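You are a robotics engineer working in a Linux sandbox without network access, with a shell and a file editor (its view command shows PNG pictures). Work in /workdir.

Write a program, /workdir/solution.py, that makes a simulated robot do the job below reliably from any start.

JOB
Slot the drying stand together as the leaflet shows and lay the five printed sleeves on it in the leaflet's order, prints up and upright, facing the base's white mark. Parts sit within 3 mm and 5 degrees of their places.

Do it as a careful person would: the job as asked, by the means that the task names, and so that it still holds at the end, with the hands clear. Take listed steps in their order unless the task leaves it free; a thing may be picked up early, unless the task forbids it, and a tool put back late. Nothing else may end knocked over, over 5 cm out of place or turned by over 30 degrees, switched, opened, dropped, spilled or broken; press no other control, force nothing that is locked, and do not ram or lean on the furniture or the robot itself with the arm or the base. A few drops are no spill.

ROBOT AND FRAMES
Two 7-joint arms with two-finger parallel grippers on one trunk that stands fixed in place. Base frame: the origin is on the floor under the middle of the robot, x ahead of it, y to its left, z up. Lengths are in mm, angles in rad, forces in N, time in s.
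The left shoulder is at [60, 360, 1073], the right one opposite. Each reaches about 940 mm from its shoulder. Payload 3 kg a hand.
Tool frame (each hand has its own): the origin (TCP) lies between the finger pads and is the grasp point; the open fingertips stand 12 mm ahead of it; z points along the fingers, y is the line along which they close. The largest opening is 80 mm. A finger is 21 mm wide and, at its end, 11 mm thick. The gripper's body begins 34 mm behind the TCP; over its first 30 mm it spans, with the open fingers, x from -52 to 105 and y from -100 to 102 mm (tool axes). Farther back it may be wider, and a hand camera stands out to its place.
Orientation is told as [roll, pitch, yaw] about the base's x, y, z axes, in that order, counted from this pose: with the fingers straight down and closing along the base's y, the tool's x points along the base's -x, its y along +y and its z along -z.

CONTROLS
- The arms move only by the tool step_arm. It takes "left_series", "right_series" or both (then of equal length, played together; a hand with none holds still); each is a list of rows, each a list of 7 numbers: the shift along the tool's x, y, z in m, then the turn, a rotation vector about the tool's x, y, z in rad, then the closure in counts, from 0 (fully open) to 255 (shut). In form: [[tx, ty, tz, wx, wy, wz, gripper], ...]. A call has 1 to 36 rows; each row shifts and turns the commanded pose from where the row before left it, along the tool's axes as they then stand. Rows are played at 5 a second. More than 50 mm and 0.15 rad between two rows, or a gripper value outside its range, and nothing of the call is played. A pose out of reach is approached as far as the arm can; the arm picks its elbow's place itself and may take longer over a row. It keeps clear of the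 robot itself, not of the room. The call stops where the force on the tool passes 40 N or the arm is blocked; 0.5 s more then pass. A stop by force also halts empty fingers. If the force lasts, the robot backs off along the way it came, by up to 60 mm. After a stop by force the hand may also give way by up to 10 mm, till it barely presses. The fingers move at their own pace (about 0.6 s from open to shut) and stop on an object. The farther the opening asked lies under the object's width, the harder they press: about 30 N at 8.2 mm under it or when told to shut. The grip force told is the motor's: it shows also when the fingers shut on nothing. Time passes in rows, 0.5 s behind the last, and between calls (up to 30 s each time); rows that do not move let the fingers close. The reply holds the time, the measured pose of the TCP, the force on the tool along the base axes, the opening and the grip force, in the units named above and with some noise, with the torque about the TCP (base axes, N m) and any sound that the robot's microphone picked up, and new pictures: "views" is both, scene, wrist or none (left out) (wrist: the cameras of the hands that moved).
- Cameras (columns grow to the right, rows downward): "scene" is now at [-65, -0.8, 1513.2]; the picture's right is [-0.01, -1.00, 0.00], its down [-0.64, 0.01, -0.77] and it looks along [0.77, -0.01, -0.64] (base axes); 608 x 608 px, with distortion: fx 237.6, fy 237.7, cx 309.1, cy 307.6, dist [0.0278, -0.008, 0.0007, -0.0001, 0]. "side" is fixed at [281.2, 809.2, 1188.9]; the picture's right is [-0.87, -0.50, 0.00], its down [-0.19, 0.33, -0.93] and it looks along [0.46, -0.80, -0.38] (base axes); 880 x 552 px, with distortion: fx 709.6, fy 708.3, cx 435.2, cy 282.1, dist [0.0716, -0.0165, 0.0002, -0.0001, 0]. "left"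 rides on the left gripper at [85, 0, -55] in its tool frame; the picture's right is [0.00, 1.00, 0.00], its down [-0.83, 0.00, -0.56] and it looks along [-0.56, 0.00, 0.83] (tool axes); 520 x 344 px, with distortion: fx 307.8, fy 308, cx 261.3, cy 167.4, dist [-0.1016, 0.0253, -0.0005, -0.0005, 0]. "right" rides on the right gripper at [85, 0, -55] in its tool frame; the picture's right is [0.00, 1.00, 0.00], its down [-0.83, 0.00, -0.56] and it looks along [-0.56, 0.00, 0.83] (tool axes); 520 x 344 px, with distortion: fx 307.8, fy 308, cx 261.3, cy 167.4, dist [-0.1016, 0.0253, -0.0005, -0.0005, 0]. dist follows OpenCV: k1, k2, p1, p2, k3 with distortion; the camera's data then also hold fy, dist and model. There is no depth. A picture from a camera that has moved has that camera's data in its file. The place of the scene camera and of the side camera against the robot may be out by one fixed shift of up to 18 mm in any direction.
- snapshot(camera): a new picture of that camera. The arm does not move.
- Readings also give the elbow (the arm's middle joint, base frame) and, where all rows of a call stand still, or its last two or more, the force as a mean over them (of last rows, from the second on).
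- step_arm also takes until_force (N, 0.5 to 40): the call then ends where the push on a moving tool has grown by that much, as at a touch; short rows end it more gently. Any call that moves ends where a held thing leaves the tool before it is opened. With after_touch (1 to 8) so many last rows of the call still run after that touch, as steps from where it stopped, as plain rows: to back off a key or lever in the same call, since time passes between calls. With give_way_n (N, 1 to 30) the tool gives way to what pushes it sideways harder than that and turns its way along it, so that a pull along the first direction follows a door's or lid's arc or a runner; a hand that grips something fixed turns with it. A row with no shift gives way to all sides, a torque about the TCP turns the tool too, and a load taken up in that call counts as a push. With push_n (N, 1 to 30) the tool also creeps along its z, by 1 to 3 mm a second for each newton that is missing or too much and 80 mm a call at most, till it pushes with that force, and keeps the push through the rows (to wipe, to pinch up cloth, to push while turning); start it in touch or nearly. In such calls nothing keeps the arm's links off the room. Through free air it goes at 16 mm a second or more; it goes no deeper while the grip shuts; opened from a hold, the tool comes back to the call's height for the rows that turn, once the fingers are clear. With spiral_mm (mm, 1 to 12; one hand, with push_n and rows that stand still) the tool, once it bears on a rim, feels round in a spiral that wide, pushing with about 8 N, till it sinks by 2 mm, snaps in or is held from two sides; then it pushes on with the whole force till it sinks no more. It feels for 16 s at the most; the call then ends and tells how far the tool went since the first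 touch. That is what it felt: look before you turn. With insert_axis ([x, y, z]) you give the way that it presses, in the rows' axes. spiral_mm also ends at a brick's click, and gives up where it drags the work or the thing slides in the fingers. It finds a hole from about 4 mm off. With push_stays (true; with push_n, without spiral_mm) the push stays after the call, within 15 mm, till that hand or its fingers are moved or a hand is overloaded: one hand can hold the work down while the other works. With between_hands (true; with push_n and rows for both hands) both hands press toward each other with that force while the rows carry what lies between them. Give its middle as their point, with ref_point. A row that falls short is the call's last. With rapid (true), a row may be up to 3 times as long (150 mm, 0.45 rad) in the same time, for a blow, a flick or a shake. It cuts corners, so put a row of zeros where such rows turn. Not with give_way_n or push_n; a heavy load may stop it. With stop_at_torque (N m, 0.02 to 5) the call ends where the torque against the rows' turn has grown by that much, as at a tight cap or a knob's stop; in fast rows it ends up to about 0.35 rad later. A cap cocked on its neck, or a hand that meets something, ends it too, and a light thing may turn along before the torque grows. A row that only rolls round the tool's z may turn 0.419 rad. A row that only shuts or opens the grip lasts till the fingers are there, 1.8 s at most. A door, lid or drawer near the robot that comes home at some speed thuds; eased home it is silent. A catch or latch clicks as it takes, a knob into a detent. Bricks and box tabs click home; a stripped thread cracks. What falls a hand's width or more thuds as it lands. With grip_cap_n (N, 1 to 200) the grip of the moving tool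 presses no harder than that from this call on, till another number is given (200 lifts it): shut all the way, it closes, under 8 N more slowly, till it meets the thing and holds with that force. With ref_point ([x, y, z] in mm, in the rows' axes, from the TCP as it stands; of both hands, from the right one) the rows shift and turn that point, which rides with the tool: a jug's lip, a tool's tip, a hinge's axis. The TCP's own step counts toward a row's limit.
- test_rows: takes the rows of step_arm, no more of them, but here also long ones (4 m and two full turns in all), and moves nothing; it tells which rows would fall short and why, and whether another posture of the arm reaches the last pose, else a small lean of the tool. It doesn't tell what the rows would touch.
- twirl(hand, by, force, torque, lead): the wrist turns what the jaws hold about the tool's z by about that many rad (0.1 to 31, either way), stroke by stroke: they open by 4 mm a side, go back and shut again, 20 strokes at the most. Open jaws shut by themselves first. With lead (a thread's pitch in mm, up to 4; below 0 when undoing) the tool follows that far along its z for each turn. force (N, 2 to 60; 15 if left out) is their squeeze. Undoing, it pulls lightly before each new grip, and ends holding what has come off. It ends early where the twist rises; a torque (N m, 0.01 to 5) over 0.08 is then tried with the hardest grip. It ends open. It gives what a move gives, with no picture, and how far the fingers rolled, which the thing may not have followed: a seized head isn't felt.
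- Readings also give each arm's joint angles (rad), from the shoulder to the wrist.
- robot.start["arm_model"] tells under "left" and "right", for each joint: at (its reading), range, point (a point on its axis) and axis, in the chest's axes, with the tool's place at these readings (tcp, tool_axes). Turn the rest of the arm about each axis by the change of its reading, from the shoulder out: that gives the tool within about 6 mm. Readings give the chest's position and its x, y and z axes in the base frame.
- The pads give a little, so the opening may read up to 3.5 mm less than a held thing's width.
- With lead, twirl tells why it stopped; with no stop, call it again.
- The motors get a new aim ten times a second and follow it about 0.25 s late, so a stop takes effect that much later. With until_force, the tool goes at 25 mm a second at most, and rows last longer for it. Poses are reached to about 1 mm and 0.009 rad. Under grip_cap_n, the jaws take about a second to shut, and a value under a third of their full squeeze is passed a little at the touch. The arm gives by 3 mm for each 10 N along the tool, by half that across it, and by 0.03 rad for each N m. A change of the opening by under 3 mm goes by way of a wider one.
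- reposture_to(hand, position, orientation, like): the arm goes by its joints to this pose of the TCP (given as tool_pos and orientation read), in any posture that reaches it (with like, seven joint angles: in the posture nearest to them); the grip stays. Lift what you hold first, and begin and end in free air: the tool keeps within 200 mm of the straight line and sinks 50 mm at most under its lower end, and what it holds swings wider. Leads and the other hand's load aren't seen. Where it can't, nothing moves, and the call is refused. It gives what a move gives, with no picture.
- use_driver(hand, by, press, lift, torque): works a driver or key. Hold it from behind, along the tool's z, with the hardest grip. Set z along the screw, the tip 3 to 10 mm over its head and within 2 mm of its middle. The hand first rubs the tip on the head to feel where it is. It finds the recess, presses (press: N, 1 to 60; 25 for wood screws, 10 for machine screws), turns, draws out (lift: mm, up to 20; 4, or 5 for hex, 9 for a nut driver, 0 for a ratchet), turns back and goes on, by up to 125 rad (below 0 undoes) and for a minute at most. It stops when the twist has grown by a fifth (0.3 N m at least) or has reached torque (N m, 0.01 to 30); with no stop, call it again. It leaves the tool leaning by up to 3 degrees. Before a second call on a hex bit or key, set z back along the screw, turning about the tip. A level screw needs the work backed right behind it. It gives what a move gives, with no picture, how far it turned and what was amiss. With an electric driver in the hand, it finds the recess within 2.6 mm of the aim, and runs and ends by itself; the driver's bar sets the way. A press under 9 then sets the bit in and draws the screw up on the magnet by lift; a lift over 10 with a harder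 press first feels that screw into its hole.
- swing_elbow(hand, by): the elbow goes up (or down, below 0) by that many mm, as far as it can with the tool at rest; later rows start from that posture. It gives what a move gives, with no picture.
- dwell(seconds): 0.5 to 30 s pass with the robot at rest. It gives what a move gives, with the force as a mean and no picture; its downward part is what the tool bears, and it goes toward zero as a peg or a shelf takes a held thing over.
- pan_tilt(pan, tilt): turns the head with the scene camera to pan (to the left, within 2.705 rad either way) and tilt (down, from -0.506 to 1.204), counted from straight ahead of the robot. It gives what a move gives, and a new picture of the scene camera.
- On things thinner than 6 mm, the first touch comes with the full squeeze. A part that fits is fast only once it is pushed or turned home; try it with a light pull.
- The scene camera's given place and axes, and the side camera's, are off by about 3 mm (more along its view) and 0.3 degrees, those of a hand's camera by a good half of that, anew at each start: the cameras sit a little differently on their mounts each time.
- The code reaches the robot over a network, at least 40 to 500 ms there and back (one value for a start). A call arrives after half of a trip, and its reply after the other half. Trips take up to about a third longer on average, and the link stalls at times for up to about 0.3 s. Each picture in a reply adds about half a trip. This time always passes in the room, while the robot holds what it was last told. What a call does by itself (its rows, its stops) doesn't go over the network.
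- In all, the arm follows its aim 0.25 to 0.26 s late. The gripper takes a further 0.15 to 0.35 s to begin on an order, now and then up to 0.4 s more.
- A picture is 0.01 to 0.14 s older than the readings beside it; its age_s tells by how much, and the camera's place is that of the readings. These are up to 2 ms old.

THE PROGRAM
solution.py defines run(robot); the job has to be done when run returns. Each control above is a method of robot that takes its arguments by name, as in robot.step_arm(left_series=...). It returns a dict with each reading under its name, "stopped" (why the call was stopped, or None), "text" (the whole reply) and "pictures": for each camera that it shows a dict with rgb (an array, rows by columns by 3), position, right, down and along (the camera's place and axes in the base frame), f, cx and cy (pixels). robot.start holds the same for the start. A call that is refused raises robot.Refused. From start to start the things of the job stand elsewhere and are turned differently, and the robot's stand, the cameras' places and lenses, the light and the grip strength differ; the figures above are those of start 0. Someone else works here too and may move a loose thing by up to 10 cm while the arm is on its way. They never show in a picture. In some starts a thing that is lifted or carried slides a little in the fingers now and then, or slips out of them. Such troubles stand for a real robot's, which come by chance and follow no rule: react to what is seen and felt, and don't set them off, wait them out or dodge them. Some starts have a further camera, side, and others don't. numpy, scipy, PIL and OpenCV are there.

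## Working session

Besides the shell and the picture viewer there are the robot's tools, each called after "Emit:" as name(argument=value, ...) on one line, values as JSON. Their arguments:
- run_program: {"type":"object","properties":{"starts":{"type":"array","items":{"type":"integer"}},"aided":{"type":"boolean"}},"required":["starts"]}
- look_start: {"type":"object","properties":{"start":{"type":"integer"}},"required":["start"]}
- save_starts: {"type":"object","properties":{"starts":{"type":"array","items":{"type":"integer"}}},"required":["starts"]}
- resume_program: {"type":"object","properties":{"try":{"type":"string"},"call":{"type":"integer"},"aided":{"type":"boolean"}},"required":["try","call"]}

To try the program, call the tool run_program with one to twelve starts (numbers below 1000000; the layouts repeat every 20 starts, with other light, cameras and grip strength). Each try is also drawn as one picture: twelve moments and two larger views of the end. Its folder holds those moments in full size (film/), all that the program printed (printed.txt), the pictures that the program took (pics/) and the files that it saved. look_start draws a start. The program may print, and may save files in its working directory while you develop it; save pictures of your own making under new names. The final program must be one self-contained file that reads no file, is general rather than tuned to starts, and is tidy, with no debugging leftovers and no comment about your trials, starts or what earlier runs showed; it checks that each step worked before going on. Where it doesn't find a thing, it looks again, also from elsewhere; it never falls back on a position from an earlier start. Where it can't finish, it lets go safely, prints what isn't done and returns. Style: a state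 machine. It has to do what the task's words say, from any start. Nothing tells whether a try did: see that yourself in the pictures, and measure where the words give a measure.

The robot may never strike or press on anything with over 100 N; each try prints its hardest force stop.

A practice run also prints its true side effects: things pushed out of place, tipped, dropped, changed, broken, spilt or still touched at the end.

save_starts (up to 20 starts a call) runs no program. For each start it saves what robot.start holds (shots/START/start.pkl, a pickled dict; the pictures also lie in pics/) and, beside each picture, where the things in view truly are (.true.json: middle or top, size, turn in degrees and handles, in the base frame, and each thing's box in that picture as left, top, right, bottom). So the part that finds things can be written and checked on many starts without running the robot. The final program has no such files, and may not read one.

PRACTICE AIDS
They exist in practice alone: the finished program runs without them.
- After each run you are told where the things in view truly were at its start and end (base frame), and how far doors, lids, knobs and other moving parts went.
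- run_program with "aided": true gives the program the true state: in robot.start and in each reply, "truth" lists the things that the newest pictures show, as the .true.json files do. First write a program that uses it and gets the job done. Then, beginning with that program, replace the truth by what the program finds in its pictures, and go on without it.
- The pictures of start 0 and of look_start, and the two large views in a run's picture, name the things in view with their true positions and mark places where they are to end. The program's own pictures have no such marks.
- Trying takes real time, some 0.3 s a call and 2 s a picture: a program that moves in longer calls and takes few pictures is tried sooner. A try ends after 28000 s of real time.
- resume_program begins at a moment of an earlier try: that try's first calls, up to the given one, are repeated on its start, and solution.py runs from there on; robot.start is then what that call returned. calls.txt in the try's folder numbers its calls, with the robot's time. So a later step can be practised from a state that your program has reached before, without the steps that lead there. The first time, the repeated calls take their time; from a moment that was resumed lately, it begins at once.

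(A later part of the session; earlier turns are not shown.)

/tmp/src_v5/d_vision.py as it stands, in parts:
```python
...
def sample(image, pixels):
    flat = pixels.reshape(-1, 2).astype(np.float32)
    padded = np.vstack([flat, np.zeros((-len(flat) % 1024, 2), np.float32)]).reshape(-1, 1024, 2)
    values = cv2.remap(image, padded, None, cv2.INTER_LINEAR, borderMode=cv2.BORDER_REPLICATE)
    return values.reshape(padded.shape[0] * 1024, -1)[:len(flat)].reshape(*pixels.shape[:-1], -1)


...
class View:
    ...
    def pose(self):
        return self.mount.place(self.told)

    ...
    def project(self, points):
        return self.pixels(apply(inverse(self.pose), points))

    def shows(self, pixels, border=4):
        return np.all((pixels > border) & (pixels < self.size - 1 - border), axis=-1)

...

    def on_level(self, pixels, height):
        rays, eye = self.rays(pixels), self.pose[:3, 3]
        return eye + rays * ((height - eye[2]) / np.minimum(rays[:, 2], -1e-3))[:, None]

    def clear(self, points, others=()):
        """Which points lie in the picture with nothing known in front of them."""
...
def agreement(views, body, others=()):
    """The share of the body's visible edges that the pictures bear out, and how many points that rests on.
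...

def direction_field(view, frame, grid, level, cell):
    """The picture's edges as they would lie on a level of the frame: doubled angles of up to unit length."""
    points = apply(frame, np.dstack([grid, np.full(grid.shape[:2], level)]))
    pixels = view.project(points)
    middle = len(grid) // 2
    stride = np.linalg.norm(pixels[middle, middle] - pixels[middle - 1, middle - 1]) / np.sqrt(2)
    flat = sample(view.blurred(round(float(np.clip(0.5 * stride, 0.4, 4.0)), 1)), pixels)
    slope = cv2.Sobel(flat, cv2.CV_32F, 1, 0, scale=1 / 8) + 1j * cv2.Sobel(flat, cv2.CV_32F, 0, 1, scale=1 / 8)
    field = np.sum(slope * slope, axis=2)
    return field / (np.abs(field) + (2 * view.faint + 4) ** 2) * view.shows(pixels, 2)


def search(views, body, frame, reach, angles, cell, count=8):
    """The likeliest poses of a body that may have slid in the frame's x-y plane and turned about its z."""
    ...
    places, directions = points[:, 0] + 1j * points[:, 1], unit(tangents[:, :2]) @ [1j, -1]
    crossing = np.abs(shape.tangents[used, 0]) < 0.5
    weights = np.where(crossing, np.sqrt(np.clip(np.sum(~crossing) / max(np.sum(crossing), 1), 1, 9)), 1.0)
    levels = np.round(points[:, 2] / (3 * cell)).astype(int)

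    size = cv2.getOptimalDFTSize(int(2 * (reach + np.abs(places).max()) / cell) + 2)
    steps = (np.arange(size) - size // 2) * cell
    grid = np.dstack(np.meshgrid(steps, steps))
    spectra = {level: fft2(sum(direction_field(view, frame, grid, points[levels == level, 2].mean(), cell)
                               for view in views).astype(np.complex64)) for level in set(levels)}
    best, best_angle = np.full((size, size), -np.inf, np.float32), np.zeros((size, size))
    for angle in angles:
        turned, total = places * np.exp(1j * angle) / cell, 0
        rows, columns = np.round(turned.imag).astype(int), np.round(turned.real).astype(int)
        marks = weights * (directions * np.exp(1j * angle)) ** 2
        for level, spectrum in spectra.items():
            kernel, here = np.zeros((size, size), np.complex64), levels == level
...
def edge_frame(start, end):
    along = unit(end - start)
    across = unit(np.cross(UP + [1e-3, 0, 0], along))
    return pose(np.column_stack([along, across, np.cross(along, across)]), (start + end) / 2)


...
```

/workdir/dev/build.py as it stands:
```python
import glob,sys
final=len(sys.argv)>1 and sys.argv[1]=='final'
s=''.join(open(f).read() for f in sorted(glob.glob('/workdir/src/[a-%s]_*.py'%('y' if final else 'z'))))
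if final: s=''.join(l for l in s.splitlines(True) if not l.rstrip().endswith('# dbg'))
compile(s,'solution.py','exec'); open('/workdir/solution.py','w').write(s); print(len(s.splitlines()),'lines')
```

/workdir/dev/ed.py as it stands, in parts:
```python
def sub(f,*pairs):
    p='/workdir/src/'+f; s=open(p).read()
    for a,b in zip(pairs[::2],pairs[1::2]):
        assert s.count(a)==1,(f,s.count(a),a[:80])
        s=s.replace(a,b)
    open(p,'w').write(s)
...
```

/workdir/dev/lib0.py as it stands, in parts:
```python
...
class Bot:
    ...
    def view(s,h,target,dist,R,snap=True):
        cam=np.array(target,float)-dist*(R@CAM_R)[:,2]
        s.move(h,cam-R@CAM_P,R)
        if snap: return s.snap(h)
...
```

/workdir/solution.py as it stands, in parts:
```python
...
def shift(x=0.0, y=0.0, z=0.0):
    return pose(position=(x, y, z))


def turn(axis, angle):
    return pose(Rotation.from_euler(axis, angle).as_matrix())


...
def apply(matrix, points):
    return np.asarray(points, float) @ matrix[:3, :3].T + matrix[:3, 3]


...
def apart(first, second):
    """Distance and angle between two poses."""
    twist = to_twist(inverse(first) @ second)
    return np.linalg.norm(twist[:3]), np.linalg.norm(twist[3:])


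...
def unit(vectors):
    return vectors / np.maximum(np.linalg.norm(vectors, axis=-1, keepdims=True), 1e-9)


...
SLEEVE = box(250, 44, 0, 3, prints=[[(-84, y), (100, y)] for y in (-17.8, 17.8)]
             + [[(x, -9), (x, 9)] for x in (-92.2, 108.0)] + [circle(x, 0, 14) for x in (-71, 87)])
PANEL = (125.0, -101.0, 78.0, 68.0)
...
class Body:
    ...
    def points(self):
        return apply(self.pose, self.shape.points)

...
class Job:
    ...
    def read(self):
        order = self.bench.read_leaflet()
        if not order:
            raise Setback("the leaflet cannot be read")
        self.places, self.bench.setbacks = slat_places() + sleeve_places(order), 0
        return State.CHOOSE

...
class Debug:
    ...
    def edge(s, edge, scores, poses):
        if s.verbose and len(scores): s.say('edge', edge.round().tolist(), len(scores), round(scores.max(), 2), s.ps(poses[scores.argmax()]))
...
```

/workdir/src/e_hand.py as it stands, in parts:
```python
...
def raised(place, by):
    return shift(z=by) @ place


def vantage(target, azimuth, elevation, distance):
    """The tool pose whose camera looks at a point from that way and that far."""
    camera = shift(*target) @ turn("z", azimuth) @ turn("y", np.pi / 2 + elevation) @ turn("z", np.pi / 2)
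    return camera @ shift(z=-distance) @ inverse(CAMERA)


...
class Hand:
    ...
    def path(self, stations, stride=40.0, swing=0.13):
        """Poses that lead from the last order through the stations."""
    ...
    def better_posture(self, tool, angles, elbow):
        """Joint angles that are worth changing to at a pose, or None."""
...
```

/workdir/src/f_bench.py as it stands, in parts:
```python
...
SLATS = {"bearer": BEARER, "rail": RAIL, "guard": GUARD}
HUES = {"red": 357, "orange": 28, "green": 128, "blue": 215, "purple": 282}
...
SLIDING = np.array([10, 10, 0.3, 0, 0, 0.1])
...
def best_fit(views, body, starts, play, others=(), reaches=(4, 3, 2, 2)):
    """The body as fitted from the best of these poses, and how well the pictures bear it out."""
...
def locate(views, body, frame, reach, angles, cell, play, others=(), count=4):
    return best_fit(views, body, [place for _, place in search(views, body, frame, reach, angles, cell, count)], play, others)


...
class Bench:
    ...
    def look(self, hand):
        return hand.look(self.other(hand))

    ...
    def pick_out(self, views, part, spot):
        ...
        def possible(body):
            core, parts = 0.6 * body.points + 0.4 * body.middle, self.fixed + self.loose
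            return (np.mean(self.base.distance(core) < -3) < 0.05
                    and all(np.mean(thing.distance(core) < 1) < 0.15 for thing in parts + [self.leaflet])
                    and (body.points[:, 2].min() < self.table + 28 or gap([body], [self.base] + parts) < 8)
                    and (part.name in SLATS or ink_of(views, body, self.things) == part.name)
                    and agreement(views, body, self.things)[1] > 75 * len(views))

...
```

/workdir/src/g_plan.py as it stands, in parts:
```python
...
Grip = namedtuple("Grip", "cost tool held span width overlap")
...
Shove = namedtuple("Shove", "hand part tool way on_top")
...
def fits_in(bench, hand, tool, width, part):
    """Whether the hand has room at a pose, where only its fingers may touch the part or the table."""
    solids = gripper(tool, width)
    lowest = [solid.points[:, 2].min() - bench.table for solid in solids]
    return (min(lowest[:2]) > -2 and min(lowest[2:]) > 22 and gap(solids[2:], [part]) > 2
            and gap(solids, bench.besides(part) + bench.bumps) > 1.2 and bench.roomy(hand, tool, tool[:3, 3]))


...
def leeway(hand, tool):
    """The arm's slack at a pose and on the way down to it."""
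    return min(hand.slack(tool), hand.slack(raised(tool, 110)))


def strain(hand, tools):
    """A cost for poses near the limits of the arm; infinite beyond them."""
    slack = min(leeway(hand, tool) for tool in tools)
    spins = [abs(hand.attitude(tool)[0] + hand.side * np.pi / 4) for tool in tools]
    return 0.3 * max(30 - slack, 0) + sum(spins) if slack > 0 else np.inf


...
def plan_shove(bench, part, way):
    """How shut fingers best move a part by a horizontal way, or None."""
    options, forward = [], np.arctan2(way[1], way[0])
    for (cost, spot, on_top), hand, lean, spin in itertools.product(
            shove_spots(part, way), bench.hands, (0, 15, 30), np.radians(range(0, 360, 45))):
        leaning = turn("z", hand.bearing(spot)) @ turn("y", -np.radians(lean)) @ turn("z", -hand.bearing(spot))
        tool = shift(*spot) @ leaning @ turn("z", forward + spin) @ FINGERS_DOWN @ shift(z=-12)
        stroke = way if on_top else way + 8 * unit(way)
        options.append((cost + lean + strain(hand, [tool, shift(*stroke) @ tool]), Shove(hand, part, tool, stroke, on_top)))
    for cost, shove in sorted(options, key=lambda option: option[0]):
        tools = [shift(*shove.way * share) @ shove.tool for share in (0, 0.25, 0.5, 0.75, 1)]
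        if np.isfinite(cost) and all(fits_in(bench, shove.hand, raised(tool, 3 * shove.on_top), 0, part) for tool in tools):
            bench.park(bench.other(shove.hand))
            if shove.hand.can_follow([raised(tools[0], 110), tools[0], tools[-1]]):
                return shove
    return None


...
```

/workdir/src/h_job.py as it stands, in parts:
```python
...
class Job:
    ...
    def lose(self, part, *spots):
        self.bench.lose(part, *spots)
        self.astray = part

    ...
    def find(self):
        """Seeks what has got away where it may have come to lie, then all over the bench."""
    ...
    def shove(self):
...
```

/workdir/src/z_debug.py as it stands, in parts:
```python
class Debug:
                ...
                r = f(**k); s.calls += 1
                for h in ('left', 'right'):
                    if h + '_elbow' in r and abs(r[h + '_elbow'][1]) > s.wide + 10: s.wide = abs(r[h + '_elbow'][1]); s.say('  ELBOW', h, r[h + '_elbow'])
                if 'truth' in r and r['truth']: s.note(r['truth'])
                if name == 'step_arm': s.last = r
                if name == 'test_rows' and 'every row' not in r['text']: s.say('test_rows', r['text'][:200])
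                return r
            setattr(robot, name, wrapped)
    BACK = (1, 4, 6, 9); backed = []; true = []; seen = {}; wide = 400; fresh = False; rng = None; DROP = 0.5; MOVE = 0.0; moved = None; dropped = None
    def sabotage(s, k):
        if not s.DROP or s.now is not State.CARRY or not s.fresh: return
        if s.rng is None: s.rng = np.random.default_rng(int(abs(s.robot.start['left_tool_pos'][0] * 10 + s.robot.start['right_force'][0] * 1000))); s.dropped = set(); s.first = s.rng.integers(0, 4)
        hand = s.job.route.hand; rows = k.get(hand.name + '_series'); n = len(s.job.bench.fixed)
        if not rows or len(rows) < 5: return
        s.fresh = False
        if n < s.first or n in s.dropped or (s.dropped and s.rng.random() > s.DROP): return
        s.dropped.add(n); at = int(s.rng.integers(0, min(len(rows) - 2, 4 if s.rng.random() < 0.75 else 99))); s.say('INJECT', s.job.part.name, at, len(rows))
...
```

```bash
cd /workdir && cat src/h_job.py
```

```text
# ---------------------------------------------------------------------------- the job

State = Enum("State", "SURVEY CALIBRATE READ CHOOSE FIND PLAN DRAW SHOVE PICK CARRY ALIGN SEAT CHECK PUT_BACK REVIEW "
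                      "RECOVER LEAVE DONE")
HEAD_LOOKS = ((0.0, 0.75), (0.3, 0.8), (-0.3, 0.8), (0.0, 0.55), (0.0, 1.0))
PATIENCE = 12


class Job:
    """Each state is a method that does its step, checks it and returns the next state."""

    def __init__(self, robot):
        self.bench = Bench(robot)
        self.places = []
        self.part = self.route = self.push = None
        self.origin = None    # the tool pose at which the part in hand can be put back
        self.astray = None    # the part that has just got away and is still to be sought
        self.drawn = 0.0      # how far the stand has been drawn toward the robot
        self.to_draw = 0.0    # how far it is to be drawn next

    def run(self):
        state = State.SURVEY
        while state is not State.DONE:
            debug.state(self, state)  # dbg
            try:
                state = getattr(self, state.name.lower())()
            except (Setback, self.bench.robot.Refused) as setback:
                self.count_setback(f"{state.name.lower()}: {setback}")
                state = State.DONE if state is State.LEAVE else State.RECOVER
            if self.bench.setbacks >= PATIENCE and state in (State.RECOVER, State.PUT_BACK, State.SHOVE):
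                print("too many setbacks in a row")
                state = State.LEAVE
        missing = [place.name for place in self.places if place.part is None] if self.places else ["everything"]
        print("not done: " + ", ".join(missing) if missing else "all done")

    def count_setback(self, what):
        print(what)
        debug.say("SETBACK", what)  # dbg
        self.bench.setbacks += 1

    @property
    def step(self):
        """The empty places of the leaflet's first unfinished step."""
        empty = [place for place in self.places if place.part is None]
        return [place for place in empty if place.name == empty[0].name]

    @property
    def goal(self):
        """Where the part is to be let go."""
        return self.bench.base.pose @ let_go_pose(self.route.goal, self.part.shape)

    def tool_over_goal(self, height):
        return raised(self.goal, height) @ inverse(self.route.hand.hold)

    def lose(self, part, *spots):
        self.bench.lose(part, *spots)
        self.astray = part

    def survey(self):
        for pan, tilt in HEAD_LOOKS:
            view = self.bench.overview(pan, tilt)
            if self.bench.spot_base(view) and self.bench.spot_leaflet(view):
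                return State.READ if self.places else State.CALIBRATE
        raise Setback("the base and the leaflet are not to be seen")

    def calibrate(self):
        if not self.bench.calibrate():
            raise Setback("the hands' views of the base do not agree")
        return State.READ

    def read(self):
        order = self.bench.read_leaflet()
        if not order:
            raise Setback("the leaflet cannot be read")
        self.places, self.bench.setbacks = slat_places() + sleeve_places(order), 0
        return State.CHOOSE

    def choose(self):
        """Ticks off what sits in its place and turns to the next step."""
        bench = self.bench
        for place, part in itertools.product(self.step, list(bench.loose)):
            if place.takes(bench.base, part):
                part.pose, place.part, self.bench.setbacks = place.nearest_pose(bench.base, part), part, 0
                bench.bumps, bench.shoves = [], []
                bench.loose.remove(part)
                bench.fixed.append(part)
                if part.name in SLATS and self.step and self.step[0].shape is SLEEVE:
                    self.to_draw = -self.drawn
                return State.CHOOSE
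        if self.to_draw:
            return State.DRAW
        if not self.step:
            return State.REVIEW
        return State.PLAN if not self.astray and self.waiting() else State.FIND

    def waiting(self):
        return [part for part in self.bench.loose if part.name == self.step[0].name]

    def find(self):
        """Seeks what has got away where it may have come to lie, then all over the bench."""
        bench, name, astray = self.bench, self.step[0].name, self.astray
        for part, spot in [entry for entry in bench.lost if entry[0] is astray or entry[0].name == name][:5]:
            self.part = bench.seek(part, spot)
            if self.part:
                break
        self.astray = None
        if self.waiting():
            return State.CHOOSE
        for spot in bench.hints(name, bench.overview(*HEAD_LOOKS[bench.setbacks % len(HEAD_LOOKS)])):
            found = bench.inspect(name, spot)
            middle = np.mean([part.middle for part in found] or [spot], axis=0)
            if np.linalg.norm(middle - spot) > 50:
                bench.inspect(name, middle)
            if self.waiting():
                return State.CHOOSE
        raise Setback(f"no {name} is to be seen")

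    def plan(self):
        bench, vary = self.bench, 8 * self.bench.setbacks
        if self.part not in self.waiting():
            self.part = min(self.waiting(), key=lambda part: np.linalg.norm(part.middle - bench.base.middle))
        part = self.part
        miss = self.step[0].miss(bench.base, part)
        if part.shape is SLEEVE and np.linalg.norm(miss[1:3]) < 2 and np.linalg.norm(miss[3:]) < 0.07:
            self.push = plan_shove(bench, part, -miss[0] * unit(part.pose[:3, 0] * [1, 1, 0]))
            if self.push and self.bench.setbacks < 4:
                return State.SHOVE
        route = first_in_reach(bench, part, routes(bench, part, self.step, vary))
        if route:
            self.route = route
            return State.PICK
        if all(hand.load is None for hand in bench.hands):
            self.to_draw = needed_draw(bench, part, self.step, 8 + vary / 2)
            if self.to_draw:
                return State.DRAW
            self.push = plan_clearing(bench, part, self.step, vary)
            if self.push:
                return State.SHOVE
        raise Setback(f"the {part.name} cannot be taken to its place")

    def draw(self):
        """Pulls the stand by one of its slats: nearer if a place is out of reach, and back when the slats are in."""
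        bench, way = self.bench, np.array([-self.to_draw, 0.0, 0.0])
        option = plan_draw(bench, way)
        if option is None:
            self.to_draw = 0.0
            raise Setback("the stand cannot be drawn")
        hand, part, grip = option
        debug.say("draw", self.to_draw, hand.name, part.name, debug.ps(part.pose), grip.tool[:3, 3])  # dbg
        hand.width = grip.width
        bench.travel(hand, part.pose @ grip.tool @ shift(z=-80))
        if not bench.follow_stand([bench.look(hand)]):
            raise Setback("the stand is not to be made out")
        if not hand.close_in(part, grip):
            raise Setback(f"the fingers have met something beside the {part.name}")
        hand.jaws(0)
        start, self.to_draw = hand.tool, 0.0
        for _ in range(4):
            if not hand.feel(shift(*way) @ start, 25, stride=5):
                break
        self.drawn += start[0, 3] - hand.tool[0, 3]
        bench.move_stand(shift(hand.tool[0, 3] - start[0, 3]) @ bench.base.pose)
        hand.jaws(grip.width + 4)
        hand.move(hand.aim @ shift(z=-30), stride=10)
        if not bench.follow_stand(bench.views_of(bench.base.middle, 2)):
            raise Setback("the stand is not to be made out")
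        return State.CHOOSE

    def shove(self):
        hand, part, tool, way, on_top = self.push
        debug.say("shove", hand.name, part.name, way.round(1), debug.ps(tool), on_top)  # dbg
        hand.width = 0
        self.count_setback(f"shove: the {part.name} has to be moved")
        self.bench.travel(hand, raised(tool, 35))
        self.bench.shoves.append((part.middle, way))
        self.lose(part, part.middle + way)
        hand.settle(raised(tool, 25), within=1.5)
        if on_top:
            if not hand.feel(raised(tool, -12), 3):
                raise Setback(f"the {part.name} is not under the fingers")
            hand.play(hand.path([shift(*way) @ hand.aim], 3), push_n=4, insert_axis=list(-hand.aim[2, :3]))
        else:
            if hand.feel(tool, 3):
                hand.move(raised(hand.aim, 1.5))
            hand.feel(shift(*way) @ hand.aim, 4, stride=5)
            hand.move(shift(*-4 * unit(way)) @ hand.aim)
        hand.move(raised(hand.aim, 35), stride=10)
        part.pose = shift(*way) @ part.pose
        return State.FIND

    def pick(self):
        bench, part, (hand, grip, _, _) = self.bench, self.part, self.route
        giver = bench.other(hand) if bench.other(hand).load is part else None
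        hand.width = grip.width
        if giver:
            hand.fly([part.pose @ grip.tool @ shift(z=-140)])
        bench.travel(hand, part.pose @ grip.tool @ shift(z=-60))
        view = bench.look(hand)
        debug.show("pick", [view], [part], bench.besides(part))  # dbg
        if giver and not bench.measure_hold(giver, [view, bench.look(giver)]):
            raise Setback(f"the {part.name} is not to be made out in the fingers")
        if not giver and not bench.refit([view], part, [1, 1, 0.5, 0.01, 0.003, 0.01]):
            self.lose(part)
            raise Setback(f"the {part.name} is not where it was")
        if not hand.close_in(part, grip):
            if not giver:
                bench.bumps += [Body("bump", BUMP, finger.pose) for finger in gripper(hand.tool, hand.opening)[:2]]
                self.lose(part)
            raise Setback(f"the fingers have met something beside the {part.name}")
        hand.grasp(part, grip)
        if not hand.holding:
            raise Setback(f"the fingers have missed the {part.name}")
        if giver:
            self.origin = pose(self.tool_over_goal(0)[:3, :3], self.origin[:3, 3] + 40 * UP)
            giver.release(giver.opening + 12)
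            giver.move(giver.aim @ shift(z=-30), giver.aim @ shift(z=-130), stride=15)
        else:
            self.origin = hand.aim
            hand.move(raised(hand.aim, 25), stride=8)
        return State.CARRY

    def carry(self):
        """Takes the part over its goal, and the other hand to where it can watch."""
        bench, (hand, _, place, _) = self.bench, self.route
        tools = [self.tool_over_goal(height) for height in ((0, 110, place.depth + HOVER) if place else (0,))]
        bench.travel(hand, tools[-1])
        watcher = bench.other(hand)
        watcher.width = 80
        options = plan_watch(bench, hand, tools)
        for tool in options[bench.setbacks:] + options[:bench.setbacks]:
            stations = bench.route(watcher, tool)
            if not bench.crowded(watcher, stations) and watcher.can_follow(stations):
                watcher.fly(stations)
                break
        return State.ALIGN

    def align(self):
        bench, part, hand = self.bench, self.part, self.route.hand
        views = [bench.look(bench.other(hand)), bench.look(hand)]
        debug.dump("align", views, part=part)  # dbg
        if not hand.holding or not bench.measure_hold(hand, views):
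            raise Setback(f"the {part.name} is not to be made out in the fingers")
        if self.route.place is None:
            debug.show("offer", views, [part], bench.besides(part))  # dbg
            return State.PLAN
        before = bench.base.pose
        if not bench.follow_stand(views):
            raise Setback("the base is not to be made out")
        debug.show("align", views, [part, bench.base], bench.besides(part))  # dbg
        pitch = to_twist(hand.hold @ self.route.grip.held)[4]
        if (abs(pitch) > 0.16 or hand.slack(self.tool_over_goal(0)) < -5) and hand.reaches(self.origin):
            self.count_setback(f"align: the {part.name} cannot be seated with this grip")
            return State.PUT_BACK
        return State.SEAT if apart(before, bench.base.pose)[0] < 8 else State.CARRY

    def seat(self):
        part, (hand, grip, place, _) = self.part, self.route
        if hand.feel(self.tool_over_goal(place.depth + 4), 5, stride=5):
            raise Setback(f"the {part.name} has met something above its place")
        hand.settle(self.tool_over_goal(place.depth + 3), within=0.8)
        debug.say("over", debug.tw(inverse(self.goal) @ part.pose))  # dbg
        if part.shape is SLEEVE:
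            if not hand.feel(self.tool_over_goal(3.5), 4):
                hand.settle(self.tool_over_goal(3.5), within=0.8)
                hand.feel(self.tool_over_goal(0.3), 4)
        else:
            hand.feel(self.tool_over_goal(-2.5), 8)
            if part.pose[2, 3] - self.goal[2, 3] > 3 and hand.holding:
                debug.say("before spiral", debug.tw(inverse(self.goal) @ part.pose))  # dbg
                hand.play([hand.aim] * 4, push_n=10, spiral_mm=2.5, insert_axis=list(-hand.aim[2, :3]))
        debug.say("down", debug.tw(inverse(self.goal) @ part.pose))  # dbg
        if part.pose[2, 3] - self.goal[2, 3] > 3 and hand.holding:
            raise Setback(f"the {part.name} does not go in")
        hand.release(grip.span + (9 if part.shape is SLEEVE else 6))
        hand.move(hand.aim @ shift(z=-25), stride=10)
        return State.CHECK

    def check(self):
        bench, part, (hand, _, place, goal) = self.bench, self.part, self.route
        hand.width = 80
        hand.move(raised(hand.aim, 85))
        views = [bench.look(bench.other(hand)), bench.look(hand)]
        released, part.pose = part.pose, bench.base.pose @ goal
        bench.follow_stand(views)
        debug.dump("check", views, part=part)  # dbg
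        found, share = best_fit(views, part, [bench.base.pose @ goal, released], [3, 3, 3, 0.05, 0.03, 0.03],
                                bench.besides(part), reaches=(5, 4, 3, 2, 2))
        part.pose = found.pose
        debug.say("check", part.name, debug.tw(from_twist(place.miss(bench.base, part))), round(share, 2))  # dbg
        debug.show("check", views, [part, bench.base], bench.things)  # dbg
        if share < 0.6 or not place.takes(bench.base, part) or other_ink(views, part, bench.besides(part)):
            self.lose(part)
            raise Setback(f"the {part.name} is not seen to sit in its place")
        return State.CHOOSE

    def put_back(self):
        """Sets a part that sits badly in the fingers down where it came from, so that it can be taken anew."""
        hand = max(self.bench.hands, key=lambda hand: hand.holding)
        self.bench.travel(hand, raised(self.origin, 55))
        hand.feel(self.origin, 4, stride=5)
        hand.let_go()
        self.lose(self.part)
        return State.CHOOSE

    def review(self):
        """Looks over the guards and the sleeves, which rest on all the other parts, and takes up what has come out."""
        bench = self.bench
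        views = bench.views_of(bench.level(bench.base.middle, 45)[:3, 3], 3)
        if not bench.follow_stand(views):
            raise Setback("the stand is not to be made out")
        debug.dump("review", views)  # dbg
        for place in [place for place in self.places if place.shape in (GUARD, SLEEVE)]:
            part = place.part
            found, share = best_fit(views, part, [part.pose], [2, 2, 2, 0.03, 0.02, 0.02], bench.besides(part))
            debug.say("review", part.name, debug.tw(from_twist(place.miss(bench.base, found))), round(share, 2), round(agreement(views, found, bench.besides(part))[1]))  # dbg
            if gone(views, found, bench.besides(part)) or (share > 0.7 and not place.takes(bench.base, found)):
                bench.fixed.remove(part)
                place.part = None
                self.lose(part)
                raise Setback(f"the {part.name} has come out of its place")
        return State.LEAVE

    def recover(self):
        """Backs the hands away from the work and takes the job up where it can go on."""
        bench, part = self.bench, self.part
        holder = next((hand for hand in bench.hands if hand.holding), None)
        for hand in bench.hands:
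            if hand is not holder:
                if hand.load is not None and holder is None and part in bench.loose:
                    # A fall is noticed a little late, so the part lies rather back along its way.
                    back = (self.origin[:3, 3] if self.origin is not None else part.middle) - part.middle
                    self.lose(part, *[part.middle + unit(back) * min(by, np.linalg.norm(back)) for by in (100, 260, -30)])
                hand.let_go()
        if holder is None:
            return State.CHOOSE if self.places else State.SURVEY
        if holder is not self.route.hand:
            self.route = Plan(holder, None, None, inverse(bench.base.pose) @ part.pose)
        else:
            holder.play(holder.path([raised(holder.aim, 30)], 10))
        bench.park(bench.other(holder))
        return State.PUT_BACK if bench.setbacks % 3 == 0 and holder.reaches(self.origin) else State.CARRY

    def leave(self):
        """Puts a part that is still held back where it came from, or down where it is, and takes the hands away."""
        bench = self.bench
        for hand in sorted(bench.hands, key=lambda hand: hand.holding):
            with contextlib.suppress(Setback):
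                if hand.holding and hand.reaches(self.origin):
                    self.put_back()
            if hand.holding:
                hand.feel(raised(hand.aim, bench.table - hand.aim[2, 3]), 4, stride=5)
            hand.let_go()
        for hand in bench.hands:
            with contextlib.suppress(Setback):
                bench.park(hand)
        return State.DONE


def run(robot):
    debug.begin(robot)  # dbg
    Job(robot).run()
```

```bash
cd /workdir && sed -i 's/DROP = 0.5/DROP = 0.0/; s/BACK = (1, 4, 6, 9);/BACK = ();/' src/z_debug.py && python3 dev/build.py final && (python3 -m pyflakes solution.py 2>&1 | head; awk 'length>120' solution.py | wc -l; awk '{ if (length>m) m=length } END {print m}' solution.py; grep -n "debug\|dbg" solution.py); grep -n "SETBACK\|shove " runs/025_start55/log.txt | head -30
```

```text
1904 lines
python3.13: No module named pyflakes
27
130
150:   SETBACK align: the bearer cannot be seated with this grip
245:   SETBACK carry: the bearer has left the fingers
274:   shove left bearer [-38.   -0.1  -0. ] (629.6,318.5,772.8|135.2,180.0) False
275:   SETBACK shove: the bearer has to be moved
314:   shove left bearer [-38.   -0.4  -0. ] (598.3,318.5,772.6|135.5,180.0) False
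315:   SETBACK shove: the bearer has to be moved
354:   SETBACK pick: the fingers have met something beside the bearer
402:   shove right bearer [38.   0.5  0. ] (231.0,311.3,756.1|-43.4,165.0) False
403:   SETBACK shove: the bearer has to be moved
414:   SETBACK find: the right arm has not arrived: None
544:   SETBACK pick: the rail has left the fingers
586:   SETBACK carry: the rail has left the fingers
679:   SETBACK carry: the rail has left the fingers
731:   SETBACK align: the rail cannot be seated with this grip
774:   SETBACK carry: the rail has left the fingers
940:   SETBACK carry: the guard has left the fingers
990:   SETBACK align: the guard cannot be seated with this grip
1222:   SETBACK carry: the purple has left the fingers
1275:   SETBACK align: the purple cannot be seated with this grip
1422:   SETBACK pick: the orange has left the fingers
1464:   SETBACK carry: the orange has left the fingers
```

```bash
cd /workdir && grep -n "has not arrived" -B22 -A12 runs/025_start55/log.txt | cut -c1-260 | head -80
```

```text
392-   test_rows right hand would fall short: row 3, 4, 5 (row 3: the arm would meet the other arm; short by 49.0 mm and 0.105 rad; another posture of the arm reaches the last pose)
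393-   test_rows right hand would fall short: row 4, 5, 6 (row 4: the arm would meet the other arm; short by 51.0 mm and 0.227 rad; another posture of the arm reaches the last pose)
394-   test_rows right hand would fall short: row 5, 6, 7 (row 5: the arm would meet the other arm; short by 60.0 mm and 0.332 rad; another posture of the arm reaches the last pose)
395-   test_rows right hand would fall short: row 4, 5 (row 4: the arm would meet the robot's body; short by 82.0 mm and 0.0 rad; another posture of the arm reaches the last pose)
396-   test_rows right hand would fall short: row 3, 4, 5 (row 3: the arm would meet the other arm; short by 38.0 mm and 0.035 rad; another posture of the arm reaches the last pose)
397-   test_rows right hand would fall short: row 4, 5 (row 4: the arm would meet the robot's body; short by 66.0 mm and 0.0 rad; another posture of the arm reaches the last pose)
398-   test_rows right hand would fall short: row 4, 5 (row 4: the arm would meet the robot's body; short by 90.0 mm and 0.0 rad; another posture of the arm reaches the last pose)
399-   test_rows right hand would fall short: row 3, 4 (row 3: the arm would meet the other arm; short by 38.0 mm and 0.0 rad; another posture of the arm reaches the last pose)
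400-   test_rows right hand would fall short: row 3, 4, 5 (row 3: the arm would meet the other arm; short by 38.0 mm and 0.087 rad; another posture of the arm reaches the last pose)
401-SHOVE bearer call=277 t=430.2 wall=382
402-   shove right bearer [38.   0.5  0. ] (231.0,311.3,756.1|-43.4,165.0) False
403-   SETBACK shove: the bearer has to be moved
404-     #278 right n=15 to [258.6  91.4 975.7] err [-0.8  0.1  0.6] [ 0.   -0.    0.07] F[0.2, -0.7, -0.3] open 0.2 g19.0    
405-     #279 right n=11 to [231.  311.3 791.1] err [-0.8 -0.3  0.5] [-0.07  0.   -0.01] F[-0.3, 0.6, 0.8] open 0.2 g19.1    
406-     #280 right n=1 to [231.  311.3 781.1] err [-0.5  0.6 -0.6] [-0.07  0.   -0.01] F[0.0, 0.1, -0.1] open 0.2 g18.6    
407-     #281 right n=9 to [231.  311.3 756.1] err [ 1.1  0.6 -1.5] [-0.16  0.08  0.01] F[-0.2, -0.5, -0.7] open 0.2 g18.9 {'until_force': 3}   
408-     NEW 282 cross bearer [425.0, 317.0, 764.0] 1.0 90
409-     #282 right n=8 to [269.5 312.  755.5] err [-11.3  -0.7   0. ] [-0.09 -0.11 -0.07] F[0.5, 0.9, 0.2] open 0.2 g18.7 {'until_force': 4} stopped in row 7 (right hand): the force on the tool changed by as much as was asked; the commanded pose now lies on t
410-     #283 right n=1 to [254.2 311.3 755.5] err [-1.4  0.1 -0.4] [-0.08  0.08  0.01] F[-0.6, -0.3, 0.0] open 0.2 g18.9    
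411-     #284 right n=4 to [254.1 311.3 790.5] err [-0.2  0.   0. ] [ 0.08  0.08 -0.  ] F[-0.6, -0.7, -0.3] open 0.2 g19.3    
412-FIND bearer call=284 t=448.9 wall=389
413-     #285 right n=15 to [ 287.   -34.4 1003.5] err [ -33.4  345.6 -108.4] [ 5.28 -5.85 67.72] F[0.0, -0.6, -0.3] open 0.2 g19.1    
414:   SETBACK find: the right arm has not arrived: None
415-RECOVER bearer call=285 t=450.4 wall=390
416-     #286 left n=3 to [ 320.1  379.8 1080.7] err [-1.  -0.3 -0.1] [-0.    0.11 -0.17] F[-0.4, -0.1, -0.7] open 80.1 g0.0    
417-     #287 right n=3 to [253.6 311.2 895.1] err [0.4 0.2 0.1] [ 0.04 -0.04 -0.01] F[1.0, 0.3, 0.4] open 6.0 g0.2    
418-     #288 right n=4 to [251.4 302.5 928.9] err [ 0.   0.2 -0.7] [ 0.04 -0.04 -0.01] F[0.4, -0.4, 0.3] open 6.0 g0.0    
419-CHOOSE bearer call=288 t=454.6 wall=393
420-FIND bearer call=288 t=454.6 wall=393
421-     #289 right n=15 to [ 298.2 -162.8 1031.8] err [ 2.4 -0.5 -2.9] [0.34 0.12 0.26] F[-1.1, 0.4, -1.2] open 6.0 g0.0    
422-     #290 right n=7 to [ 320. -380. 1080.] err [-1.2  0.6  1.1] [ 0.11 -0.17 -0.23] F[0.8, 0.2, 0.1] open 6.0 g0.0    
423-     #292 left n=10 to [ 394.8  385.7 1013.2] err [-0.8 -0.2 -0.1] [ 0.32  0.33 -0.42] F[0.0, -0.1, 0.8] open 80.1 g0.0    
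424-     #293 left n=1 to [ 394.   385.5 1013.1] err [-0.1  0.1 -0.1] [-0.1  -0.06  0.17] F[-0.8, 0.3, 0.8] open 80.1 g0.1    
425-     #295 left n=15 to [ 381.3  267.3 1013.2] err [ 0.3 -1.1  0.2] [-0.4  -0.31  0.37] F[0.7, 0.3, -0.1] open 80.1 g0.1    
426-     #296 left n=1 to [ 380.4  259.4 1013.2] err [0.3 0.6 0.4] [ 0.17  0.23 -0.01] F[0.5, 0.1, -0.6] open 80.1 g0.1    
```

```bash
cd /workdir && for f in src/[a-h]_*.py; do awk -v f=$f 'length>120 && !/# dbg$/ {print f":"NR": "$0}' $f; done
cat > dev/unused.py <<'E'
import ast,re,collections
src=open('/workdir/solution.py').read(); t=ast.parse(src)
words=collections.Counter(re.findall(r'[A-Za-z_]\w*',src))
for n in ast.walk(t):
    if isinstance(n,(ast.FunctionDef,ast.ClassDef)) and words[n.name]<2: print('def',n.name,n.lineno)
    if isinstance(n,ast.FunctionDef):
        st={x.id for x in ast.walk(n) if isinstance(x,ast.Name) and isinstance(x.ctx,ast.Store)}|{a.arg for a in n.args.args}
        ld={x.id for x in ast.walk(n) if isinstance(x,ast.Name) and isinstance(x.ctx,ast.Load)}
        u=st-ld-{'_','self'}
        if u: print('local',n.name,n.lineno,u)
for n in t.body:
    if isinstance(n,ast.Assign):
        for x in ast.walk(n):
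            if isinstance(x,ast.Name) and isinstance(x.ctx,ast.Store) and words[x.id]<2: print('const',x.id)
    if isinstance(n,(ast.Import,ast.ImportFrom)):
        for a in n.names:
            if words[(a.asname or a.name).split('.')[0]]<2: print('import',a.name)
st=collections.Counter(x.attr for x in ast.walk(t) if isinstance(x,ast.Attribute) and isinstance(x.ctx,ast.Store))
ld=collections.Counter(x.attr for x in ast.walk(t) if isinstance(x,ast.Attribute) and isinstance(x.ctx,ast.Load))
print('attrs',[a for a in st if a not in ld])
E
python3 dev/unused.py
```

```text
src/d_vision.py:32:         self.rgb = cv2.resize(np.float32(picture["rgb"]), None, fx=1 / shrink, fy=1 / shrink, interpolation=cv2.INTER_AREA)
src/d_vision.py:53:         bent = [x * radial + 2 * p1 * x * y + p2 * (r2 + 2 * x * x), y * radial + p1 * (r2 + 2 * y * y) + 2 * p2 * x * y]
src/d_vision.py:141:                 matches.append((view, slot, body.shape.points[index], pixels + offset[:, None] * normals, normals, trust))
src/d_vision.py:264:         return np.exp(-(self.distances[layers, cells[..., 1], cells[..., 0]] / tolerance) ** 2) * self.view.shows(pixels)
src/d_vision.py:272:     """Edges in space that the strokes of several pictures agree on, as pairs of ends; wanted tells where they may be."""
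src/d_vision.py:307:     turns = [edge_frame(*ends) @ turn("x", roll) for ends in (edge, edge[::-1]) for roll in np.radians(range(0, 360, 8))]
src/e_hand.py:213:             strays = abs(unit(tool[:3, 3] - last[:3, 3])[2]) < 0.95 and self.better_posture(tool, angles, elbow) is not None
src/f_bench.py:15: CALIBRATION_LOOKS = ((0.55, 73, 330), (0.55, 42, 260), (-0.25, 56, 210), (-1.0, 78, 300), (-1.0, 45, 280), (1.25, 70, 230))
src/f_bench.py:22:     hue, saturation, _ = np.moveaxis(cv2.cvtColor(colours.reshape(-1, 1, 3).astype(np.float32), cv2.COLOR_RGB2HSV), 2, 0)
src/f_bench.py:52:     page = sample(view.rgb, view.project(apply(leaflet.pose, np.dstack([across + PANEL[0], down + PANEL[1], 0 * down]))))
src/f_bench.py:54:     bars = np.array([cv2.blur(np.float32((inks == k) & (strength > 0.3) & (page.max(axis=2) > 0.3 * page.max())), (45, 5))
src/f_bench.py:76:     return best_fit(views, body, [place for _, place in search(views, body, frame, reach, angles, cell, count)], play, others)
src/f_bench.py:244:             stand, share = locate(views, known, known.pose, 130, np.radians(np.arange(-45, 45, 1.0)), 2, SLIDING, others, 2)
src/f_bench.py:265:         starts = [tool @ shift(z=slide) @ turn("y", pitch) @ hand.hold for slide in (0, 4, 8) for pitch in (0, -0.07, 0.07)]
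src/f_bench.py:317:             taken += [find for find in fresh if find.name and np.all(np.greater(agreement(views, find, others), (0.6, 60)))]
src/f_bench.py:319:         self.loose = [part for part in self.loose if part.name in SLATS or part.name not in [find.name for find in taken]] + taken
src/f_bench.py:351:             found = found or next((find for find in taken if find.name == part.name), None) or self.pick_out(views, part, spot)
src/f_bench.py:358:             return (np.linalg.norm(points[..., :2] - spot[:2], axis=-1) < 300) & (np.abs(points[..., 2] - self.table - 70) < 68)
src/f_bench.py:378:             if len(starts) < 12 and all(np.dot(apart(find.pose, start), [1, 50]) > 8 for start in starts) and possible(find):
src/g_plan.py:85:                 found.append(Grip(0.4 * off_centre + abs(tilt) + (1.5 if rights_it else 3) * abs(roll) - 2 * depth, tool,
src/g_plan.py:121:     points = np.array([apply(part.pose @ grip.tool, probes + np.outer(sides, [0, grip.width / 2, 0])) for grip in choice])
src/g_plan.py:224:     for azimuth, elevation, distance in itertools.product(np.radians(range(-180, 180, 15)), (32, 42, 55), (260, 310, 380)):
src/g_plan.py:237:         for aside, depth in itertools.product((0, -8, 8, -16, 16, points[:, 1].min() - 3, points[:, 1].max() + 3), (18, 7)):
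src/g_plan.py:257:         options.append((cost + lean + strain(hand, [tool, shift(*stroke) @ tool]), Shove(hand, part, tool, stroke, on_top)))
src/g_plan.py:260:         if np.isfinite(cost) and all(fits_in(bench, shove.hand, raised(tool, 3 * shove.on_top), 0, part) for tool in tools):
src/g_plan.py:311:     return next((draw for draw in range(0, 120, 4) if any(leeway(hand, shift(-draw) @ tool) > slack for tool in tools)), 0)
src/h_job.py:332:                     self.lose(part, *[part.middle + unit(back) * min(by, np.linalg.norm(back)) for by in (100, 260, -30)])
local direction_field 441 {'cell'}
def on_level 323
def survey 1617
def choose 1636
def pick 1747
def carry 1777
def check 1827
def review 1851
def recover 1867
attrs []
```

```bash
cd /workdir && cp -r src /tmp/src_v6 && cat dev/ed.py && cat > /tmp/e1.py <<'E'
import sys; sys.path.insert(0,'dev'); from ed import *
sub('d_vision.py',
'''        self.rgb = cv2.resize(np.float32(picture["rgb"]), None, fx=1 / shrink, fy=1 / shrink, interpolation=cv2.INTER_AREA)
''','''        self.rgb = cv2.resize(np.float32(picture["rgb"]), None, fx=1 / shrink, fy=1 / shrink,
                              interpolation=cv2.INTER_AREA)
''',
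'''        bent = [x * radial + 2 * p1 * x * y + p2 * (r2 + 2 * x * x), y * radial + p1 * (r2 + 2 * y * y) + 2 * p2 * x * y]
''','''        bent = [x * radial + 2 * p1 * x * y + p2 * (r2 + 2 * x * x),
                y * radial + p1 * (r2 + 2 * y * y) + 2 * p2 * x * y]
''',
'''                matches.append((view, slot, body.shape.points[index], pixels + offset[:, None] * normals, normals, trust))
''','''                found = pixels + offset[:, None] * normals
                matches.append((view, slot, body.shape.points[index], found, normals, trust))
''',
'''        return np.exp(-(self.distances[layers, cells[..., 1], cells[..., 0]] / tolerance) ** 2) * self.view.shows(pixels)
''','''        distances = self.distances[layers, cells[..., 1], cells[..., 0]]
        return np.exp(-(distances / tolerance) ** 2) * self.view.shows(pixels)
''',
'''"""Edges in space that the strokes of several pictures agree on, as pairs of ends; wanted tells where they may be."""''',
'''"""Edges in space, as pairs of ends, that the strokes of several pictures agree on; wanted tells where to look."""''',
'''    turns = [edge_frame(*ends) @ turn("x", roll) for ends in (edge, edge[::-1]) for roll in np.radians(range(0, 360, 8))]
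''','''    rolls = np.radians(range(0, 360, 8))
    turns = [edge_frame(*ends) @ turn("x", roll) for ends in (edge, edge[::-1]) for roll in rolls]
''',
'''    def on_level(self, pixels, height):
        rays, eye = self.rays(pixels), self.pose[:3, 3]
        return eye + rays * ((height - eye[2]) / np.minimum(rays[:, 2], -1e-3))[:, None]

''','',
'def direction_field(view, frame, grid, level, cell):','def direction_field(view, frame, grid, level):',
'points[levels == level, 2].mean(), cell)','points[levels == level, 2].mean())')
sub('e_hand.py',
'''            strays = abs(unit(tool[:3, 3] - last[:3, 3])[2]) < 0.95 and self.better_posture(tool, angles, elbow) is not None
''','''            vertical = abs(unit(tool[:3, 3] - last[:3, 3])[2]) >= 0.95
            strays = not vertical and self.better_posture(tool, angles, elbow) is not None
''')
sub('f_bench.py',
'''(-1.0, 45, 280), (1.25, 70, 230))''','''(-1.0, 45, 280),
                     (1.25, 70, 230))''',
'''    hue, saturation, _ = np.moveaxis(cv2.cvtColor(colours.reshape(-1, 1, 3).astype(np.float32), cv2.COLOR_RGB2HSV), 2, 0)
''','''    hue, saturation, _ = np.moveaxis(cv2.cvtColor(np.float32(colours).reshape(-1, 1, 3), cv2.COLOR_RGB2HSV), 2, 0)
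''',
'''    page = sample(view.rgb, view.project(apply(leaflet.pose, np.dstack([across + PANEL[0], down + PANEL[1], 0 * down]))))
''','''    points = apply(leaflet.pose, np.dstack([across + PANEL[0], down + PANEL[1], 0 * down]))
    page = sample(view.rgb, view.project(points))
''',
'''    bars = np.array([cv2.blur(np.float32((inks == k) & (strength > 0.3) & (page.max(axis=2) > 0.3 * page.max())), (45, 5))
                     for k in range(len(HUES))])
''','''    inked = (strength > 0.3) & (page.max(axis=2) > 0.3 * page.max())
    bars = np.array([cv2.blur(np.float32(inked & (inks == k)), (45, 5)) for k in range(len(HUES))])
''',
'''    return best_fit(views, body, [place for _, place in search(views, body, frame, reach, angles, cell, count)], play, others)
''','''    starts = [place for _, place in search(views, body, frame, reach, angles, cell, count)]
    return best_fit(views, body, starts, play, others)
''',
'''            stand, share = locate(views, known, known.pose, 130, np.radians(np.arange(-45, 45, 1.0)), 2, SLIDING, others, 2)
''','''            stand, share = locate(views, known, known.pose, 130, np.radians(range(-45, 45)), 2, SLIDING, others, 2)
''',
'''        starts = [tool @ shift(z=slide) @ turn("y", pitch) @ hand.hold for slide in (0, 4, 8) for pitch in (0, -0.07, 0.07)]
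''','''        starts = [tool @ shift(z=slide) @ turn("y", pitch) @ hand.hold
                  for slide in (0, 4, 8) for pitch in (0, -0.07, 0.07)]
''',
'''            taken += [find for find in fresh if find.name and np.all(np.greater(agreement(views, find, others), (0.6, 60)))]
''','''            taken += [find for find in fresh
                      if find.name and np.all(np.greater(agreement(views, find, others), (0.6, 60)))]
''',
'''        self.loose = [part for part in self.loose if part.name in SLATS or part.name not in [find.name for find in taken]] + taken
''','''        inks = [find.name for find in taken if find.shape is SLEEVE]
        self.loose = [part for part in self.loose if part.name not in inks] + taken
''',
'''            found = found or next((find for find in taken if find.name == part.name), None) or self.pick_out(views, part, spot)
''','''            found = (found or next((find for find in taken if find.name == part.name), None)
                     or self.pick_out(views, part, spot))
''',
'''            return (np.linalg.norm(points[..., :2] - spot[:2], axis=-1) < 300) & (np.abs(points[..., 2] - self.table - 70) < 68)
''','''            heights = points[..., 2] - self.table
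            return (np.linalg.norm(points[..., :2] - spot[:2], axis=-1) < 300) & (heights > 2) & (heights < 138)
''',
'''            if len(starts) < 12 and all(np.dot(apart(find.pose, start), [1, 50]) > 8 for start in starts) and possible(find):
''','''            if (len(starts) < 12 and all(np.dot(apart(find.pose, start), [1, 50]) > 8 for start in starts)
                    and possible(find)):
''')
sub('g_plan.py',
'''                found.append(Grip(0.4 * off_centre + abs(tilt) + (1.5 if rights_it else 3) * abs(roll) - 2 * depth, tool,
                                  site @ shift(z=-depth) @ stance if rights_it else tool, span,
''','''                cost = 0.4 * off_centre + abs(tilt) + (1.5 if rights_it else 3) * abs(roll) - 2 * depth
                found.append(Grip(cost, tool, site @ shift(z=-depth) @ stance if rights_it else tool, span,
''',
'''    points = np.array([apply(part.pose @ grip.tool, probes + np.outer(sides, [0, grip.width / 2, 0])) for grip in choice])
''','''    points = np.array([apply(part.pose @ grip.tool, probes + np.outer(sides, [0, grip.width / 2, 0]))
                       for grip in choice])
''',
'''    for azimuth, elevation, distance in itertools.product(np.radians(range(-180, 180, 15)), (32, 42, 55), (260, 310, 380)):
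        tool = vantage(target[:3, 3], azimuth, np.radians(elevation), distance)
''','''    for azimuth, elevation, distance in itertools.product(range(-180, 180, 15), (32, 42, 55), (260, 310, 380)):
        tool = vantage(target[:3, 3], np.radians(azimuth), np.radians(elevation), distance)
''',
'''        for aside, depth in itertools.product((0, -8, 8, -16, 16, points[:, 1].min() - 3, points[:, 1].max() + 3), (18, 7)):
''','''        ends = points[:, 1].min() - 3, points[:, 1].max() + 3
        for aside, depth in itertools.product((0, -8, 8, -16, 16, *ends), (18, 7)):
''',
'''        options.append((cost + lean + strain(hand, [tool, shift(*stroke) @ tool]), Shove(hand, part, tool, stroke, on_top)))
''','''        effort = cost + lean + strain(hand, [tool, shift(*stroke) @ tool])
        options.append((effort, Shove(hand, part, tool, stroke, on_top)))
''',
'''        tools = [shift(*shove.way * share) @ shove.tool for share in (0, 0.25, 0.5, 0.75, 1)]
        if np.isfinite(cost) and all(fits_in(bench, shove.hand, raised(tool, 3 * shove.on_top), 0, part) for tool in tools):
''','''        tools = [shift(*shove.way * share) @ shove.tool for share in (0, 0.25, 0.5, 0.75, 1)]
        lift = 3 if shove.on_top else 0
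        if np.isfinite(cost) and all(fits_in(bench, shove.hand, raised(tool, lift), 0, part) for tool in tools):
''',
'''    return next((draw for draw in range(0, 120, 4) if any(leeway(hand, shift(-draw) @ tool) > slack for tool in tools)), 0)
''','''    return next((draw for draw in range(0, 120, 4)
                 if any(leeway(hand, shift(-draw) @ tool) > slack for tool in tools)), 0)
''')
sub('h_job.py',
'''                    self.lose(part, *[part.middle + unit(back) * min(by, np.linalg.norm(back)) for by in (100, 260, -30)])
''','''                    ways = np.outer(np.minimum((100, 260, -30), np.linalg.norm(back)), unit(back))
                    self.lose(part, *(part.middle + ways))
''')
E
python3 /tmp/e1.py && python3 dev/build.py final && awk 'length>120' solution.py; python3 dev/unused.py; grep -n "on_level\|direction_field" -r dev src | head; python3 dev/build.py
```

```text
def sub(f,*pairs):
    p='/workdir/src/'+f; s=open(p).read()
    for a,b in zip(pairs[::2],pairs[1::2]):
        assert s.count(a)==1,(f,s.count(a),a[:80])
        s=s.replace(a,b)
    open(p,'w').write(s)
def between(f,a,b,new):
    p='/workdir/src/'+f; s=open(p).read()
    assert s.count(a)==1,(f,s.count(a),a); i=s.index(a); j=s.index(b,i+len(a)) if b else len(s)
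    open(p,'w').write(s[:i]+new+s[j:])
1921 lines
def survey 1633
def choose 1652
def pick 1763
def carry 1793
def check 1843
def review 1867
def recover 1883
attrs []
src/d_vision.py:184:def direction_field(view, frame, grid, level):
src/d_vision.py:215:    spectra = {level: fft2(sum(direction_field(view, frame, grid, points[levels == level, 2].mean())
2065 lines
```

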